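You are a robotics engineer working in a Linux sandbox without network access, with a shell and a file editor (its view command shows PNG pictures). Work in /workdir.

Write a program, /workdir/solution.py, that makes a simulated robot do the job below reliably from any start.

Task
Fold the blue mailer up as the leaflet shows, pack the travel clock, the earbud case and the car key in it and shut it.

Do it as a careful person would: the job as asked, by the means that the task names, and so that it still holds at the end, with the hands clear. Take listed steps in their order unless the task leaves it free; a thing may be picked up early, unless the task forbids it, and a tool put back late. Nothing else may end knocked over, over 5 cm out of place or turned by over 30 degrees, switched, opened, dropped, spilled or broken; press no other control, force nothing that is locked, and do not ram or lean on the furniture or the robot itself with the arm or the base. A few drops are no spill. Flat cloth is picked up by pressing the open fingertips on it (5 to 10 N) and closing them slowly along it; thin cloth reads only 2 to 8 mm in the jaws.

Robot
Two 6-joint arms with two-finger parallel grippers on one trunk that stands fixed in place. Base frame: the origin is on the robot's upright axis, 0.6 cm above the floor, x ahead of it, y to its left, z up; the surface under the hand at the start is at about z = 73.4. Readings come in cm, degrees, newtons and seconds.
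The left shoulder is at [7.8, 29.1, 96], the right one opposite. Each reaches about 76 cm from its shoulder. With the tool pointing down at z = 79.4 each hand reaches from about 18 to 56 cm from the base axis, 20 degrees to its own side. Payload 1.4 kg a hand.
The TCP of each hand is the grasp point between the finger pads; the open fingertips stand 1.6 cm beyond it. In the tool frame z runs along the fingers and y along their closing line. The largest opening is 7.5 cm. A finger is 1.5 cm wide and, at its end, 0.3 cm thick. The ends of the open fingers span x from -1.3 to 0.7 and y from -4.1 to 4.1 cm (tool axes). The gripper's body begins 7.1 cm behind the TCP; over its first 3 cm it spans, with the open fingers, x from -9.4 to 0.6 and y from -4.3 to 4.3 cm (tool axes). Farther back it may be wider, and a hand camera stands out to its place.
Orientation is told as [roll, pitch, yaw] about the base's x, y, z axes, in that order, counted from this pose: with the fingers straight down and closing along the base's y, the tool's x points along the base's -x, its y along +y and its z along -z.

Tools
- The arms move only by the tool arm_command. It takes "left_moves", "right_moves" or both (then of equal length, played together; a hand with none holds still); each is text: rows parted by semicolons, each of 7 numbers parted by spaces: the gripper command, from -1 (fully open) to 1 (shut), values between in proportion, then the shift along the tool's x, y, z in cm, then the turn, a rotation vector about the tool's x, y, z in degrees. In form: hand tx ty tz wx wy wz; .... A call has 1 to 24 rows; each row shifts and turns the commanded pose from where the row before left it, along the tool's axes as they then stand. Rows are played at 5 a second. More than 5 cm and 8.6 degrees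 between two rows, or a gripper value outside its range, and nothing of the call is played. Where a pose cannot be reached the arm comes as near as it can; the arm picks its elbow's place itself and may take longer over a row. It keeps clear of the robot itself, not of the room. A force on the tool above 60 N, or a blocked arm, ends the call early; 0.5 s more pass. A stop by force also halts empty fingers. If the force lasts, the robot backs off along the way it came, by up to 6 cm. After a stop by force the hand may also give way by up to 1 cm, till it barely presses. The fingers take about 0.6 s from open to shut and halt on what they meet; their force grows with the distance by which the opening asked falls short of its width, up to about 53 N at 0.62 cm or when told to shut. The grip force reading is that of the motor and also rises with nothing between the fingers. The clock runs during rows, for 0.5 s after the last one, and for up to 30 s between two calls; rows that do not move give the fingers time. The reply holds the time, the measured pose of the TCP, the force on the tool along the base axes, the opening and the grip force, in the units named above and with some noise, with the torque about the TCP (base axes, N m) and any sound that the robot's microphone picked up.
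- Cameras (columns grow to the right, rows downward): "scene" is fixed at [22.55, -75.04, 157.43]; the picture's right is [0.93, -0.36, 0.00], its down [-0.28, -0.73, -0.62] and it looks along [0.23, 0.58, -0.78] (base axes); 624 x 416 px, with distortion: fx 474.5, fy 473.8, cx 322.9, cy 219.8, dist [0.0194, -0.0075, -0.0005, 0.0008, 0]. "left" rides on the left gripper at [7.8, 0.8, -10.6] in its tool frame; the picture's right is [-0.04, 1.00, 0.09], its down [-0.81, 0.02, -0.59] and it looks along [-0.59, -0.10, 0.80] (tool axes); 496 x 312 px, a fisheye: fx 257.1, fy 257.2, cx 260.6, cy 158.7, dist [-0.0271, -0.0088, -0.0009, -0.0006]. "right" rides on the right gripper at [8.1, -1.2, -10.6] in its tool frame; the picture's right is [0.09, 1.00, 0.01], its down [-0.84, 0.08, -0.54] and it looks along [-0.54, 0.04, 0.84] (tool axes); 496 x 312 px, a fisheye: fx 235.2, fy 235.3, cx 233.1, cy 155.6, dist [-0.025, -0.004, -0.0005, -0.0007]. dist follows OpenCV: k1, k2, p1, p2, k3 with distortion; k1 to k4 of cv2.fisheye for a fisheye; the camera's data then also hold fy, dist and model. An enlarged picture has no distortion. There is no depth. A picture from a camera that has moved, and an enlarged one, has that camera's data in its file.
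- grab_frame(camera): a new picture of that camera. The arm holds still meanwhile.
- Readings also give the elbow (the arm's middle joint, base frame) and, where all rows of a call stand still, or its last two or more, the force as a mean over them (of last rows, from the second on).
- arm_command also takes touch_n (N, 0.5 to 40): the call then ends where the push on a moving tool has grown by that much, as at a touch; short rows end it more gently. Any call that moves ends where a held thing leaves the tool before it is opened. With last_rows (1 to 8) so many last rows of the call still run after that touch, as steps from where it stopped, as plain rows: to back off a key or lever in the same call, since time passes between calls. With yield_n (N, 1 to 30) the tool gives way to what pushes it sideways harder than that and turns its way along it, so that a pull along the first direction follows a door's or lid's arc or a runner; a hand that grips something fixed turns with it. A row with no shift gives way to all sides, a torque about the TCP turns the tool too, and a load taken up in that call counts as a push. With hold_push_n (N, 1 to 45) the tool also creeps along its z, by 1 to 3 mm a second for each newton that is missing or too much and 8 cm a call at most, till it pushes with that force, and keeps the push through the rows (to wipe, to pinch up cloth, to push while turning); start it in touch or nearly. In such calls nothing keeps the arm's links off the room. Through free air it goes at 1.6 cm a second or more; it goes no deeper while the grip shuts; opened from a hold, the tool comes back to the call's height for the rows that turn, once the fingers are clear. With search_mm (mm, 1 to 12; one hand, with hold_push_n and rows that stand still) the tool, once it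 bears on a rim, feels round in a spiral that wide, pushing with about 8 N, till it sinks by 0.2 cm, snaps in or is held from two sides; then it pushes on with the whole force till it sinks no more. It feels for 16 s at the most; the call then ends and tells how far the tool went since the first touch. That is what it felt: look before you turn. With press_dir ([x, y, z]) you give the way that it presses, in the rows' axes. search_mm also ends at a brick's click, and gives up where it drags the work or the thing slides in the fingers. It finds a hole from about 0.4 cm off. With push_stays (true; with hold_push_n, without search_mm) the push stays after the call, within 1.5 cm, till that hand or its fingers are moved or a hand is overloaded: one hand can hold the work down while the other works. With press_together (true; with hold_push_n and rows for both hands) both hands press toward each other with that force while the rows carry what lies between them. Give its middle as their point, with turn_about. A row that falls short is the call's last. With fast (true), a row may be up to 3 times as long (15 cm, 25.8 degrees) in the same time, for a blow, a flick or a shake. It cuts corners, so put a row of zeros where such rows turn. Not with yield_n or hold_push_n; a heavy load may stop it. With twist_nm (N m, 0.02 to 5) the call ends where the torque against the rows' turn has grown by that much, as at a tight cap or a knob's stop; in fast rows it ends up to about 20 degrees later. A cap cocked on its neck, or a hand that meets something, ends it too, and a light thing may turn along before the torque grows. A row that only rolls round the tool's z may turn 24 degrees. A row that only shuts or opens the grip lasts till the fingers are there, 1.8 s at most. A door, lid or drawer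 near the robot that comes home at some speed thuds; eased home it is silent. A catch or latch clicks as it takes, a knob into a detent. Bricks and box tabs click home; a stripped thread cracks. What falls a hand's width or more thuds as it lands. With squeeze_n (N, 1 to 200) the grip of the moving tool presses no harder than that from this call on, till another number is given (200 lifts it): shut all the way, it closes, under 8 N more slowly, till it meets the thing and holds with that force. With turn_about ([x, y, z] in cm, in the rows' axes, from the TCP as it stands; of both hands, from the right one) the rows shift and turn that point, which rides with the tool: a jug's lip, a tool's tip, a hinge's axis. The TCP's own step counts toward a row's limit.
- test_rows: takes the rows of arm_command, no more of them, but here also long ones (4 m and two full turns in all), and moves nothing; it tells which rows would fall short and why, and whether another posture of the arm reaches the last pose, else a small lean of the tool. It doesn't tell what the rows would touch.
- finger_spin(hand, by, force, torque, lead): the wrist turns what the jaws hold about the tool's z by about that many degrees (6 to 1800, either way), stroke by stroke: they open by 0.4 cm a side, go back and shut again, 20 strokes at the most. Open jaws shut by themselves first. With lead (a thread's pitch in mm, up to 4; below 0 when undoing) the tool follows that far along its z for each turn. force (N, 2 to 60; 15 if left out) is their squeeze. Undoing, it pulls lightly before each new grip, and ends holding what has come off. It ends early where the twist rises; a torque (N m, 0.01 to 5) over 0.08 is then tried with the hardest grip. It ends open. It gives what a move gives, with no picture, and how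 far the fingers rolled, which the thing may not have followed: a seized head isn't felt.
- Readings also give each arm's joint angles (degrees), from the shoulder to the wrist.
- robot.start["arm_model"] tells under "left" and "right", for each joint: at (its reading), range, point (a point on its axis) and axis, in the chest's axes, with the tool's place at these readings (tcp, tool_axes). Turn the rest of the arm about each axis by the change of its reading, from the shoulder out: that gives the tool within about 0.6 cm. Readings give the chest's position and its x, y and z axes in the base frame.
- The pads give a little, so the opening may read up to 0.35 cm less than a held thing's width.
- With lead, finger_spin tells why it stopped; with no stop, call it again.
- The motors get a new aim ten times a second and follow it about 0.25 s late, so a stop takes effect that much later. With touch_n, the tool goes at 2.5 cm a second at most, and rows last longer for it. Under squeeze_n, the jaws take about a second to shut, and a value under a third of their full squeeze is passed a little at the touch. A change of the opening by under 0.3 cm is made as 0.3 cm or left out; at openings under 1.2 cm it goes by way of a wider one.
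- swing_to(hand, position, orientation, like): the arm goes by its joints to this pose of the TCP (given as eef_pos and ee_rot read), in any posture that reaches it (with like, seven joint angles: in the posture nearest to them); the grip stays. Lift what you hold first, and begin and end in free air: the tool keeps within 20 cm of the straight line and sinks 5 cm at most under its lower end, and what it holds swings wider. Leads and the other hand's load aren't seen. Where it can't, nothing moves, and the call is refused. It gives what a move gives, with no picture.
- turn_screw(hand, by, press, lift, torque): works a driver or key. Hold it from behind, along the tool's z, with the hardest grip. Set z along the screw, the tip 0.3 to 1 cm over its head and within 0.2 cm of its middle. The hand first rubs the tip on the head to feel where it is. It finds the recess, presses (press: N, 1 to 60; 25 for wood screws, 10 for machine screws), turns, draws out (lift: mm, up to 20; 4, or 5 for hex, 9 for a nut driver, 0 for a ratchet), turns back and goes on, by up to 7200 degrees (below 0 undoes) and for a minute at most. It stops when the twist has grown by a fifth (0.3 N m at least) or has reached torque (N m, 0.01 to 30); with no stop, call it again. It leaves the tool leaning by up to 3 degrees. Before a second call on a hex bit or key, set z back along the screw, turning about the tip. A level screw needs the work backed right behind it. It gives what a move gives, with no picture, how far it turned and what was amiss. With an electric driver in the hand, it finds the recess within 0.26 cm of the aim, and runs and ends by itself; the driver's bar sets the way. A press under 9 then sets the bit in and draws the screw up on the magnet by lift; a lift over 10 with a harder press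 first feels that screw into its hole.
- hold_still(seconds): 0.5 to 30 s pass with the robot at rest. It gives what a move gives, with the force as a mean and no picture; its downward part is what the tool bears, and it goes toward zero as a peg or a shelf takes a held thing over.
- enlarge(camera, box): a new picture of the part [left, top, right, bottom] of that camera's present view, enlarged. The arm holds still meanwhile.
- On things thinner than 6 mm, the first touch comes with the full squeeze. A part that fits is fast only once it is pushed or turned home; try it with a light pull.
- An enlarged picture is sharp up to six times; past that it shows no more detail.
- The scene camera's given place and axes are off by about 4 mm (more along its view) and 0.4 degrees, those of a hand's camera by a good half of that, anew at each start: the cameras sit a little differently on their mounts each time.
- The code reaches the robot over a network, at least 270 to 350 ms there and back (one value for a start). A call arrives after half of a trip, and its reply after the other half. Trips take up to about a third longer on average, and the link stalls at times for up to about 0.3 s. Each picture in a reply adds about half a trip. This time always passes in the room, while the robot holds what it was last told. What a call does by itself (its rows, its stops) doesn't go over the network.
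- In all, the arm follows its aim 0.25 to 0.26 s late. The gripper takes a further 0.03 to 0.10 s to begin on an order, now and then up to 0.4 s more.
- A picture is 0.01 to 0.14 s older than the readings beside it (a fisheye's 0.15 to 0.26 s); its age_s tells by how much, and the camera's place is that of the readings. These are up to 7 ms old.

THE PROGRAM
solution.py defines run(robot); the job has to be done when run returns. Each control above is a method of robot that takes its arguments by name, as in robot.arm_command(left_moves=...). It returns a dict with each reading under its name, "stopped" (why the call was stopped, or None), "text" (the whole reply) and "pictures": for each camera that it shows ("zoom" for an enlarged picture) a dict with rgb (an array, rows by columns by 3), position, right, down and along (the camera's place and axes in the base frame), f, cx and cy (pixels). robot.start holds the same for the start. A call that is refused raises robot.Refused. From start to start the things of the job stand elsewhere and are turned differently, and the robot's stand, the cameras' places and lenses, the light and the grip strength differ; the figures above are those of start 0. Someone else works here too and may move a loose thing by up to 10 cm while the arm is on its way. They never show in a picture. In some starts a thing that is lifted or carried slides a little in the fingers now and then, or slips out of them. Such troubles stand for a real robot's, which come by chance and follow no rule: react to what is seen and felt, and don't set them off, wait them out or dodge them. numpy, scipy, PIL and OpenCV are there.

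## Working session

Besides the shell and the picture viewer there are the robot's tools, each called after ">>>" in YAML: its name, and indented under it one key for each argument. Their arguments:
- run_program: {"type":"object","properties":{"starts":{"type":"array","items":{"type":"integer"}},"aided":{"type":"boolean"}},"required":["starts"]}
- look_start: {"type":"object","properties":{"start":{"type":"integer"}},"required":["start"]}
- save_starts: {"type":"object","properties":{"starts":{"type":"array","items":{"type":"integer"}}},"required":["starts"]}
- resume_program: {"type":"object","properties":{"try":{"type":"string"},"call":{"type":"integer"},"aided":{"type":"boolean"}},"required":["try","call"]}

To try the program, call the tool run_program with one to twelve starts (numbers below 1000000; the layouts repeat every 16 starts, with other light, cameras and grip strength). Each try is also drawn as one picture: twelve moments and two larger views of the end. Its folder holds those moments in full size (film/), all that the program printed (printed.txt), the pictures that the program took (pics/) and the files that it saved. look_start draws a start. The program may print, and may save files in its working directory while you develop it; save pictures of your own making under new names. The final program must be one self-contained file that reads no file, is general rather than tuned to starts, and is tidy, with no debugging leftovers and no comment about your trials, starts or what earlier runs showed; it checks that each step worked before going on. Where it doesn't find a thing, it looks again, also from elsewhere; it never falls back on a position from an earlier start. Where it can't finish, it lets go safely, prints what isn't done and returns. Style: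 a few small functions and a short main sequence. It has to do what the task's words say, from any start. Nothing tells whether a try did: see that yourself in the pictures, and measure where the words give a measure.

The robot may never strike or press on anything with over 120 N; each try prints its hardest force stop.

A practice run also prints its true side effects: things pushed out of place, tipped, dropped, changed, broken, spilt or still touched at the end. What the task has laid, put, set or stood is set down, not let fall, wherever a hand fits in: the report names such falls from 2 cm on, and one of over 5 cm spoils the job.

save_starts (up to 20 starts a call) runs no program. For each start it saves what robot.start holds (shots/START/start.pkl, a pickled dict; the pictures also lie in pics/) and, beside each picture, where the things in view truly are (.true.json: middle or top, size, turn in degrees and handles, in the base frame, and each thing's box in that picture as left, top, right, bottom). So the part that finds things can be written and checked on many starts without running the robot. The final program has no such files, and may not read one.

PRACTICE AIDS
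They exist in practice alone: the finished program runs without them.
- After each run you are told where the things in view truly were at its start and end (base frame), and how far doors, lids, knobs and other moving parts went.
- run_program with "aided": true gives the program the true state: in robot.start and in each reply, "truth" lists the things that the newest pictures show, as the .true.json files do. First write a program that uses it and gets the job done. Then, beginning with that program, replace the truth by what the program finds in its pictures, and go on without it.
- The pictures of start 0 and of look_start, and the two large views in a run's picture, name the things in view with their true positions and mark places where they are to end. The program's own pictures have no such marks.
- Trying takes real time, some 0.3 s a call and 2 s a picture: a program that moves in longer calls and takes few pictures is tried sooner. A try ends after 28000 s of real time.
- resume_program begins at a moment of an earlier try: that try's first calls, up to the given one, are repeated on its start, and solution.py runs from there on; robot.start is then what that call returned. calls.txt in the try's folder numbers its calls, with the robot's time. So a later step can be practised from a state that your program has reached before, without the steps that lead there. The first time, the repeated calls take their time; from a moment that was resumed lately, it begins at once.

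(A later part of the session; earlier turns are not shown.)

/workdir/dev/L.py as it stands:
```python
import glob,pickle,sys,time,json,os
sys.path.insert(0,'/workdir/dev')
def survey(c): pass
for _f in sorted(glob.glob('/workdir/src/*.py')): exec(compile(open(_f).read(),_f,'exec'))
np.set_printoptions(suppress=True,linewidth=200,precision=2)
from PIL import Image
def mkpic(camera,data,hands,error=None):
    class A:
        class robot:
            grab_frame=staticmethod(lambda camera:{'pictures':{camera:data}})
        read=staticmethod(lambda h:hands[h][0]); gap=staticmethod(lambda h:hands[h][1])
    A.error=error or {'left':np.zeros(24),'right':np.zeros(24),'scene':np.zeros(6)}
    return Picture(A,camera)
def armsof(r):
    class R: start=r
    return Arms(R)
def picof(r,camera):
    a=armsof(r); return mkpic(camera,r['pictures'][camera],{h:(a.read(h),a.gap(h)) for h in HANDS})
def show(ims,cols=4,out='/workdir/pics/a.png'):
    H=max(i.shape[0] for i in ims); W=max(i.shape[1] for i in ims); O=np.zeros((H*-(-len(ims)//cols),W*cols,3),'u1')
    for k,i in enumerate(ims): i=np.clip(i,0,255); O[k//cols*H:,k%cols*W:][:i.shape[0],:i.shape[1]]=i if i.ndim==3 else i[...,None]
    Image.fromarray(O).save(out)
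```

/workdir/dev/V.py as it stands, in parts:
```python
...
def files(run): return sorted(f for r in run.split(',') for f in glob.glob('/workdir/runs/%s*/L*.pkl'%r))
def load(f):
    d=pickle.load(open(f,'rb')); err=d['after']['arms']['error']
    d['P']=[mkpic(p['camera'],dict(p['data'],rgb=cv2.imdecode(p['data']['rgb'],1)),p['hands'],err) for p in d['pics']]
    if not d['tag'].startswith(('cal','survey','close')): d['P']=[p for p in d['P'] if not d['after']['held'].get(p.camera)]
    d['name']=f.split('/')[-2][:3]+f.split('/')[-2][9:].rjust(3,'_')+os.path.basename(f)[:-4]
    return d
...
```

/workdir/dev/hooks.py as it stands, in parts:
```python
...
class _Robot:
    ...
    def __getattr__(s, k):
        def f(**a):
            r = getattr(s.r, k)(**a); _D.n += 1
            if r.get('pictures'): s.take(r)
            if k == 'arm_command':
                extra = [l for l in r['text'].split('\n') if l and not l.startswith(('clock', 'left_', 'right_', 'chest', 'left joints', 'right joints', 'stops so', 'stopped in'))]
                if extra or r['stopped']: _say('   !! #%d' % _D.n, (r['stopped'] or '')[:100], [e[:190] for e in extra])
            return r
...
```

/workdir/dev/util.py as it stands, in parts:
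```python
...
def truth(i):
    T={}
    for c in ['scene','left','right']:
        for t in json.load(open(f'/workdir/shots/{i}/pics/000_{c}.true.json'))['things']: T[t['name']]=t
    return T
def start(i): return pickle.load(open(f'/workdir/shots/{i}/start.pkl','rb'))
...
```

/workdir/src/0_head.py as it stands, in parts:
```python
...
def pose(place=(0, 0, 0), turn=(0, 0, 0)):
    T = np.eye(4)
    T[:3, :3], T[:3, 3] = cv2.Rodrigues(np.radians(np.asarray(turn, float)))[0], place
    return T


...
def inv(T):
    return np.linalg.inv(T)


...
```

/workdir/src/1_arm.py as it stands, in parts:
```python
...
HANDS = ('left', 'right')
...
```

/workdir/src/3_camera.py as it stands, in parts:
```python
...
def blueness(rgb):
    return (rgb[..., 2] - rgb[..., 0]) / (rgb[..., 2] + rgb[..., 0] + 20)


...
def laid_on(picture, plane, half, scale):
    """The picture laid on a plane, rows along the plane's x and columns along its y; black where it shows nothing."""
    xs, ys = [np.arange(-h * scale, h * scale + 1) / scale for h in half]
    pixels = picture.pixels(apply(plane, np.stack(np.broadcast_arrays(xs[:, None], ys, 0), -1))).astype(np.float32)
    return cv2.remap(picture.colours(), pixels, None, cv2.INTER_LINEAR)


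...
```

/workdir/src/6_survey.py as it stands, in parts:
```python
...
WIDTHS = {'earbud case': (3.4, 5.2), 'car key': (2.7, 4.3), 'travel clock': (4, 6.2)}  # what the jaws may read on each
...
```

View /workdir/pics/a.png

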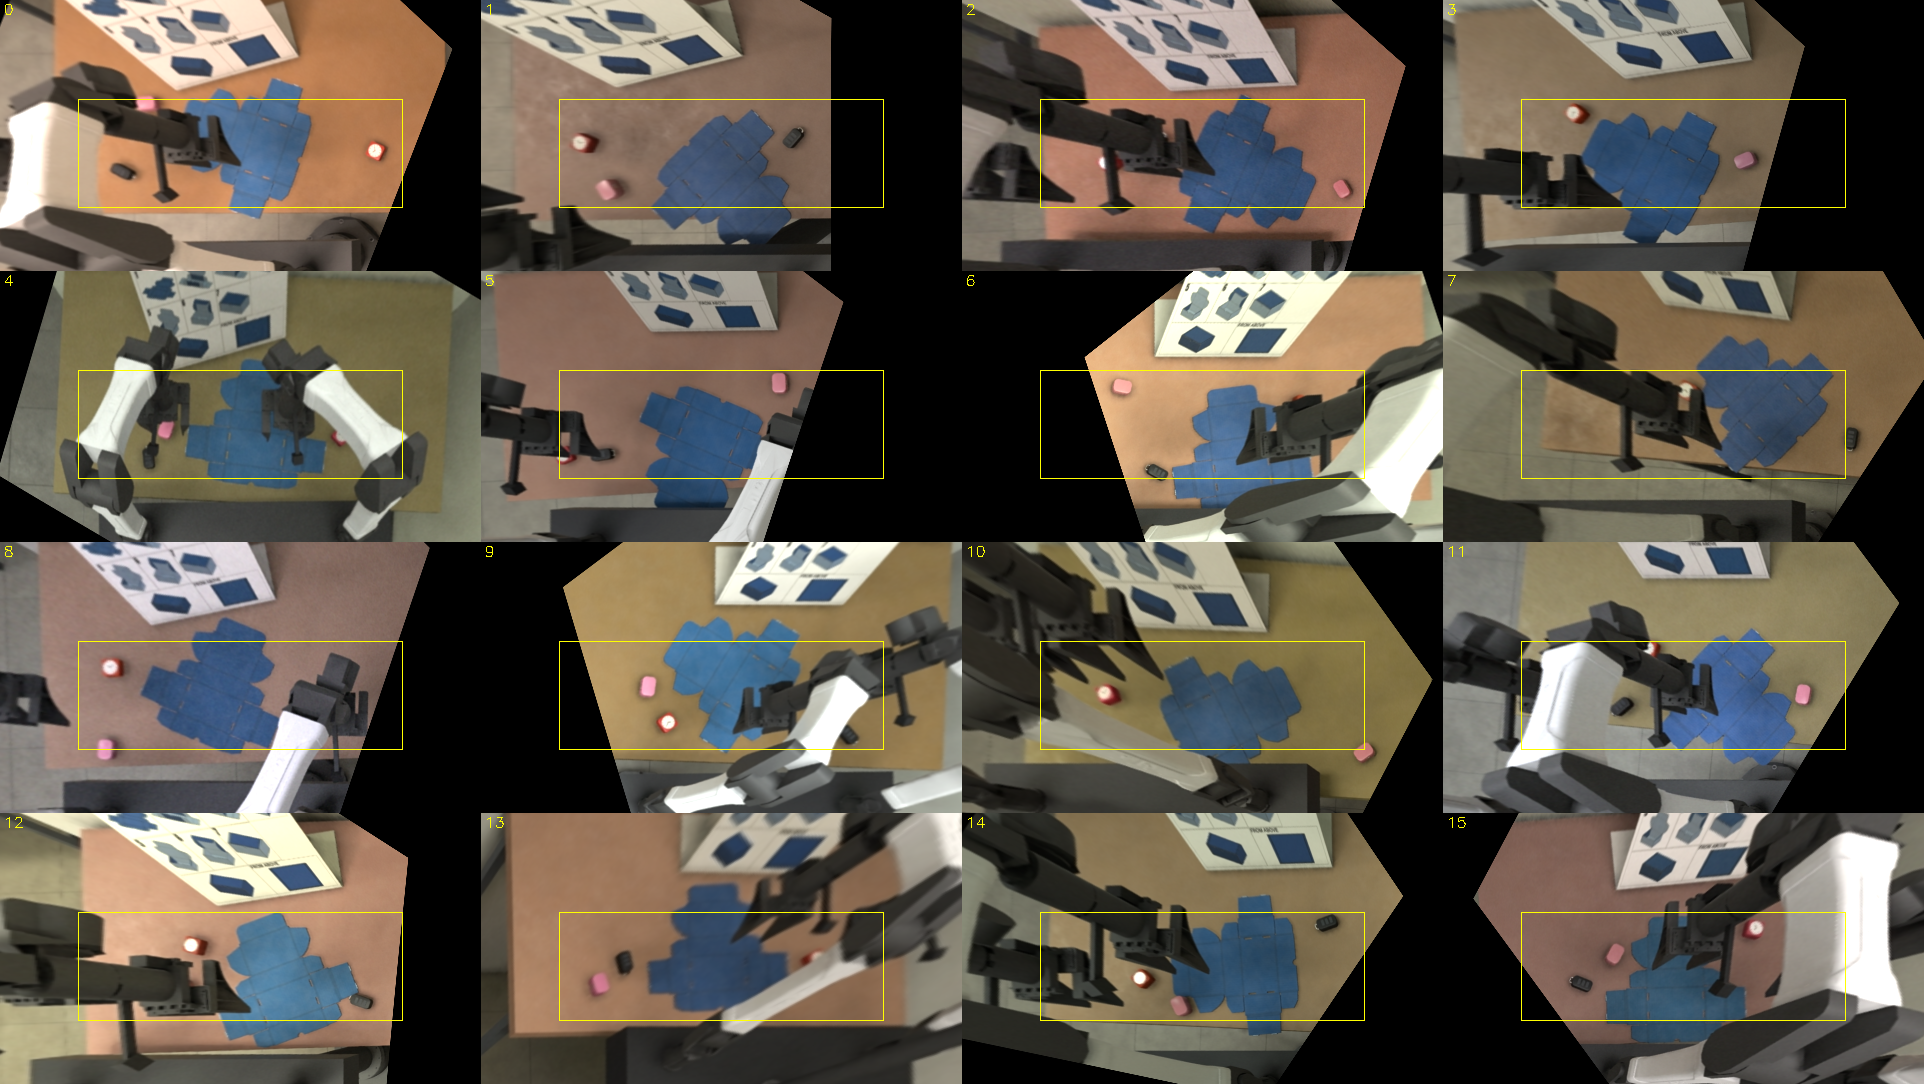

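```bash
cd /workdir/dev && cat > /tmp/t.py <<'EOF'
from V import *
import util as U
R=[]
for i in list(range(17))+[23,27,40]:
    s=U.start(i)
    for h in HANDS:
        p=picof(s,h); m=inv(p.hands[h].pose)@p.given; a=m[:3,2]
        R.append([*m[:3,3],np.degrees(np.arctan2(-a[0],a[2])),np.degrees(np.arcsin(a[1])),p.data['f'],*p.data['rgb'].shape[:2],np.degrees(p.data['cy']/p.data['f'])])
R=np.array(R); print(R.min(0),R.mean(0),R.max(0),R[18:20],sep='\n')
ims=[]
for r in ('064_start9','064_start14'):
    for f in files(r):
        if 'survey' in f: ims+=[p.data['rgb'] for p in load(f)['P'][:6:2]]
ims=ims[:5]
for f in files('064,067'):
    if 'close' in f: ims+=[p.data['rgb'] for p in load(f)['P']]
show([cv2.resize(i,(397,250),interpolation=cv2.INTER_AREA) for i in ims],5)
EOF
python3 - < /tmp/t.py
```

```text
[  7.42  -1.32 -11.14  32.68  -7.47 222.1  312.   496.    33.36]
[  8.08   0.01 -10.81  37.39   0.03 241.38 312.   496.    37.04]
[  8.73   1.37 -10.45  42.56   7.17 258.4  312.   496.    41.19]
[[  7.69   0.76 -10.98  35.01   0.06 238.   312.   496.    37.92]
 [  7.68  -0.77 -10.63  41.45   1.9  242.   312.   496.    36.15]]
```

View /workdir/pics/a.png

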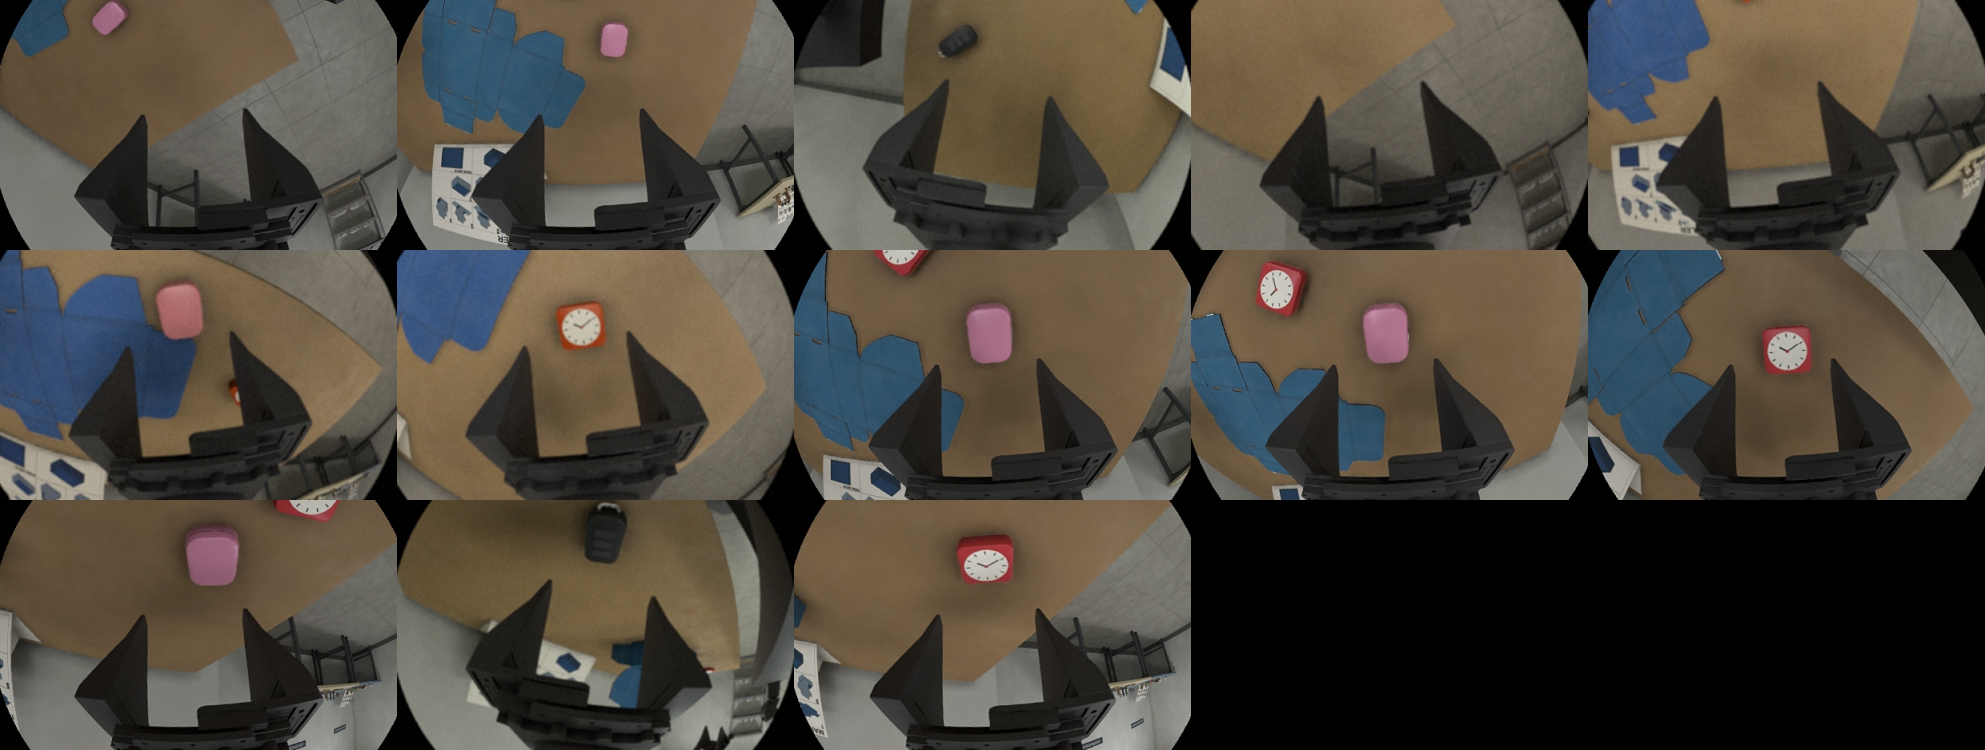

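>>> save_starts:
  starts: [32,33,34,35,36,37,38,39,41,42,43,44,45,46,47,18,22,28,31,21]

```text
shots/32: start.pkl, pics/000_scene.true.json, pics/000_right.true.json, pics/000_left.true.json
shots/33: start.pkl, pics/000_scene.true.json, pics/000_right.true.json, pics/000_left.true.json
shots/34: start.pkl, pics/000_scene.true.json, pics/000_right.true.json, pics/000_left.true.json
shots/35: start.pkl, pics/000_scene.true.json, pics/000_right.true.json, pics/000_left.true.json
shots/36: start.pkl, pics/000_scene.true.json, pics/000_right.true.json, pics/000_left.true.json
shots/37: start.pkl, pics/000_scene.true.json, pics/000_right.true.json, pics/000_left.true.json
shots/38: start.pkl, pics/000_scene.true.json, pics/000_right.true.json, pics/000_left.true.json
shots/39: start.pkl, pics/000_scene.true.json, pics/000_right.true.json, pics/000_left.true.json
shots/41: start.pkl, pics/000_scene.true.json, pics/000_right.true.json, pics/000_left.true.json
shots/42: start.pkl, pics/000_scene.true.json, pics/000_right.true.json, pics/000_left.true.json
shots/43: start.pkl, pics/000_scene.true.json, pics/000_right.true.json, pics/000_left.true.json
shots/44: start.pkl, pics/000_scene.true.json, pics/000_right.true.json, pics/000_left.true.json
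shots/45: start.pkl, pics/000_scene.true.json, pics/000_right.true.json, pics/000_left.true.json
shots/46: start.pkl, pics/000_scene.true.json, pics/000_right.true.json, pics/000_left.true.json
shots/47: start.pkl, pics/000_scene.true.json, pics/000_right.true.json, pics/000_left.true.json
shots/18: start.pkl, pics/000_scene.true.json, pics/000_right.true.json, pics/000_left.true.json
shots/22: start.pkl, pics/000_scene.true.json, pics/000_right.true.json, pics/000_left.true.json
shots/28: start.pkl, pics/000_scene.true.json, pics/000_right.true.json, pics/000_left.true.json
shots/31: start.pkl, pics/000_scene.true.json, pics/000_right.true.json, pics/000_left.true.json
shots/21: start.pkl, pics/000_scene.true.json, pics/000_right.true.json, pics/000_left.true.json
```

```bash
cd /workdir/dev && cat > /tmp/t.py <<'EOF'
from V import *
import util as U
ims={n:[] for n in WIDTHS}; S={n:[] for n in WIDTHS}
for i in sorted(map(int,os.listdir('/workdir/shots')),key=lambda i:(i%16,i)):
    s=U.start(i)
    for n in WIDTHS:
        best=None
        for cam in ('scene','left','right'):
            T=json.load(open(glob.glob('/workdir/shots/%d/pics/*%s*.true.json'%(i,cam))[0])); T=T if isinstance(T,list) else T.get('things',T)
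            for t in T:
                if t['name']==n:
                    b=t[[k for k in t if 'box' in k][0]]; S[n].append([*t['size'],t['tilt']])
                    if best is None or b[2]-b[0]>best[0]: best=(b[2]-b[0],cam,b)
        if best:
            w,cam,b=best; r=max(b[2]-b[0],b[3]-b[1]); im=cv2.getRectSubPix(s['pictures'][cam]['rgb'],(int(2*r),)*2,((b[0]+b[2])/2,(b[1]+b[3])/2)); im=cv2.resize(im,(90,90),interpolation=cv2.INTER_CUBIC); cv2.putText(im,str(i),(1,10),0,.4,(255,255,0)); ims[n].append(im)
for n in S: print(n,np.min(S[n],0),np.max(S[n],0))
show(sum(ims.values(),[]),18)
EOF
python3 - < /tmp/t.py
```

```text
Traceback (most recent call last):
  File "<stdin>", line 12, in <module>
IndexError: list index out of range
```

View /workdir/pics/a.png

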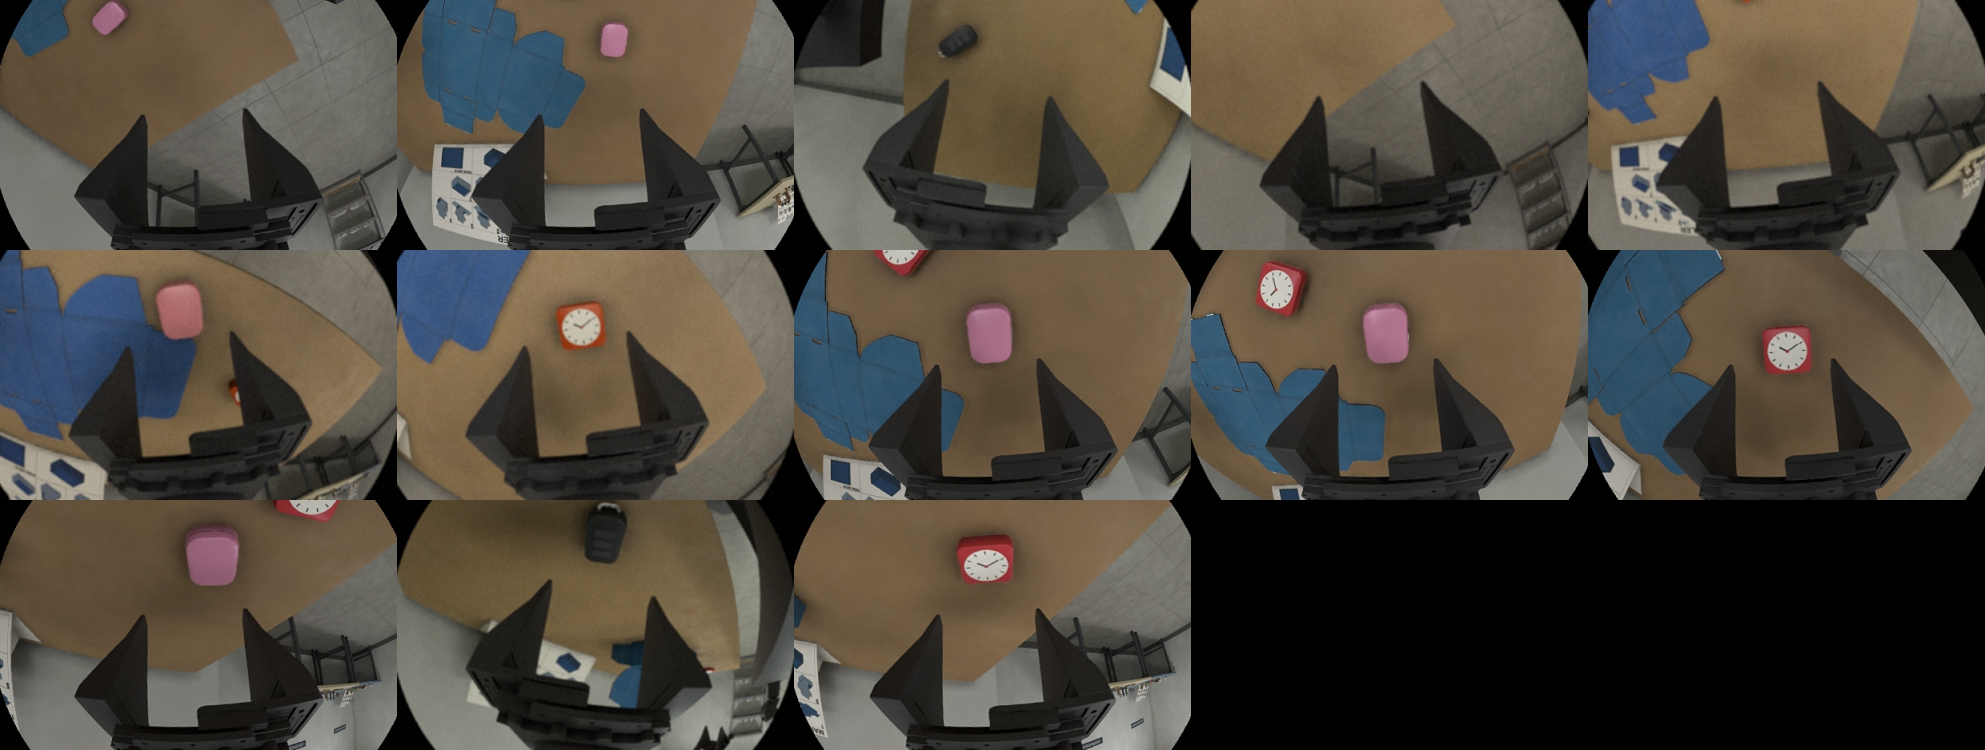

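```bash
cd /workdir/dev && cat > /tmp/t.py <<'EOF'
from V import *
import util as U
S={n:[] for n in WIDTHS}; rows=[]
for i in sorted(map(int,os.listdir('/workdir/shots')),key=lambda i:(i%16,i)):
    s=U.start(i); p=picof(s,'scene'); T=json.load(open('/workdir/shots/%d/pics/000_scene.true.json'%i)); T=T if isinstance(T,list) else T.get('things',T); out={}
    for t in T:
        n=t['name']
        if n in WIDTHS:
            S[n].append([*t['size'],t['tilt']]); im=laid_on(p,pose(t['centre']),(7,7),4); r=np.hypot(*np.mgrid[-28:29,-28:29])/4; ring=im[r>5.5]; ring=ring[blueness(ring)<-.08]
            if len(ring)<300: continue
            ref=np.median(ring,0); q=im[r<3.2]; out['t']=ref
            if n[-1]=='e': out['case']=q[np.argsort(q[:,0]+q[:,2]-1.3*q[:,1])[-90]]; out['tc']=ref
            if n[-1]=='y': out['key']=q[np.argsort(q.sum(1))[110]]
            if n[-1]=='k': out['red']=q[np.argsort(q[:,0]/(q[:,1]+5))[-25]]; out['w']=q[np.argsort(q[:,1])[-40]]
    print('%2d'%i,' '.join('%s %3d %3d %3d |'%(k,*out.get('tc' if k=='t' and 'tc' in out else k)) for k in ('t','case','key','red','w') if k in out))
for n in S: print(n,np.min(S[n],0),np.max(S[n],0))
EOF
python3 - < /tmp/t.py
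```

```text
 0 t 152 109  75 | case 218 136 146 | key  62  48  40 | red  98  35  20 | w 251 224 201 |
16 t 127 120  63 | case 181 127 136 | key  38  42  37 | red  93  49  30 | w 179 182 159 |
32 t 134 103  86 | case 171 123 132 | red 102  52  39 | w 146 142 137 |
 1 t 119  96  82 | case 151 102 102 | key  46  37  30 | red  52  15   9 | w 161 129 117 |
33 t 130 112  93 | case 187 114 143 | key  28  28  25 | red 142  58  47 | w 202 204 192 |
 2 t 134  92  76 | case 171  97 102 | key  26  24  23 | red  55  17  14 | w 198 169 165 |
18 t 120 101  52 | case 177 112 126 | key  16  16  13 | red 137  69  56 | w 105  57  39 |
34 t 131 110  76 | case 205 142 151 | key  50  47  39 | red 165  53  54 | w 244 240 233 |
 3 t  95  81  64 | case 130  89 100 | key   9   9   7 | red  76  21   6 | w 181 165 149 |
35 t 116  99  68 | case 182 120 134 | key  59  59  59 | red 136  64  46 | w 201 196 182 |
 4 t 100  93  63 | case 177 107 125 | key  34  34  33 | red  95  41  43 | w 146 148 141 |
36 t 151 131  87 | case 192 125 126 | key  60  54  43 |
 5 t 107  82  70 | case 170 110 119 | key  38  35  31 | red  95  35  34 | w 164 132 129 |
21 t 117 104  91 | case 165 129 145 | key  39  37  38 | red  85  36  20 | w 172 182 190 |
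37 t 154 118  91 | key  46  43  44 | red 129  45  40 | w 200 198 203 |
 6 t 189 147 108 | case 228 166 154 | key  60  53  43 | red 136  69  46 | w 117  78  54 |
22 t 111  86  64 | case  49  45  39 | key  45  44  40 | red  67  23  13 | w 171 162 141 |
38 t 107  98  65 | case 145 111 105 | key  48  50  47 | red  67  22  16 | w 162 168 144 |
 7 t  26  25  19 | case  25  23  19 | key  35  37  32 | red 107  72  53 | w 172 170 146 |
23 t 158 139  96 | case 186 127 138 | key  41  40  37 | red 125  60  45 | w 212 214 191 |
39 t 121 105  74 | case 168 115 122 | key  33  31  26 | red 149  58  55 | w 217 210 200 |
 8 t 132 109 101 | case 194 130 162 | red  71  22  13 | w 211 200 202 |
40 t 117  85  45 | case 151  96  99 | key  48  34  17 | red  96  22  23 | w 198 175 162 |
 9 t 140 117  78 | case 225 150 174 | key  39  41  39 | red 117  45  30 | w 223 226 210 |
41 t 172 135  85 | case 230 153 144 | key  25  22  18 | red 144  47  20 | w 236 224 197 |
10 t 105  93  56 | case 166 104 102 | key 117 115 100 | red  76  17  17 | w  97  85  54 |
42 t  90  81  54 | case 158 119 113 | red  73  35  23 | w 197 208 184 |
11 t 113 104  76 | case 192 127 145 | key  46  41  31 | red  94  32  21 | w 199 186 178 |
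27 t 133 104  77 | case 215 140 143 | key  43  36  30 | red  94  29  16 | w 253 232 203 |
43 t 106  83  68 | case 164 106 119 | key  30  25  22 | red  58  18  12 | w 194 187 178 |
12 t  45  43  36 | case  53  53  47 | key  60  59  54 | red  87  33  20 | w 246 242 219 |
28 t 130 100  85 | case 175 113 124 | key  52  49  48 | red  72  20  15 | w 205 185 170 |
44 t 114 100  83 | case 178 135 141 | key  51  58  56 | red 147  98  89 | w 210 218 200 |
13 t 135 101  78 | case 174 101 120 | key  30  28  25 | red  83  31  20 | w 138 126 113 |
45 t 107  95  51 | case 161 110 118 | key  24  25  25 | red  74  25   5 | w 150 155 139 |
14 t 105  91  67 | case 142  95  95 | key  33  34  30 | red  87  38  22 | w 227 229 214 |
46 t 126  90  76 | case 189 121 134 | key  36  34  34 | red  74  22   7 | w 229 215 209 |
15 t  99  75  66 | case 148  95  97 | key  34  33  32 | red  69  23  25 | w 199 183 177 |
31 t  37  35  28 | case  43  42  35 | key  27  28  24 | red  67  27   6 | w 173 177 154 |
47 t 141 126  79 | case 165 111 114 | key  48  46  38 | red  75  37  37 | w  68  62  57 |
earbud case [4.1 5.8 1.9 0. ] [4.7 6.6 2.2 0. ]
car key [3.6 7.5 1.7 0. ] [3.6 7.5 1.7 0. ]
travel clock [4.8 4.8 1.7 0. ] [5.6 5.6 1.9 0. ]
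```

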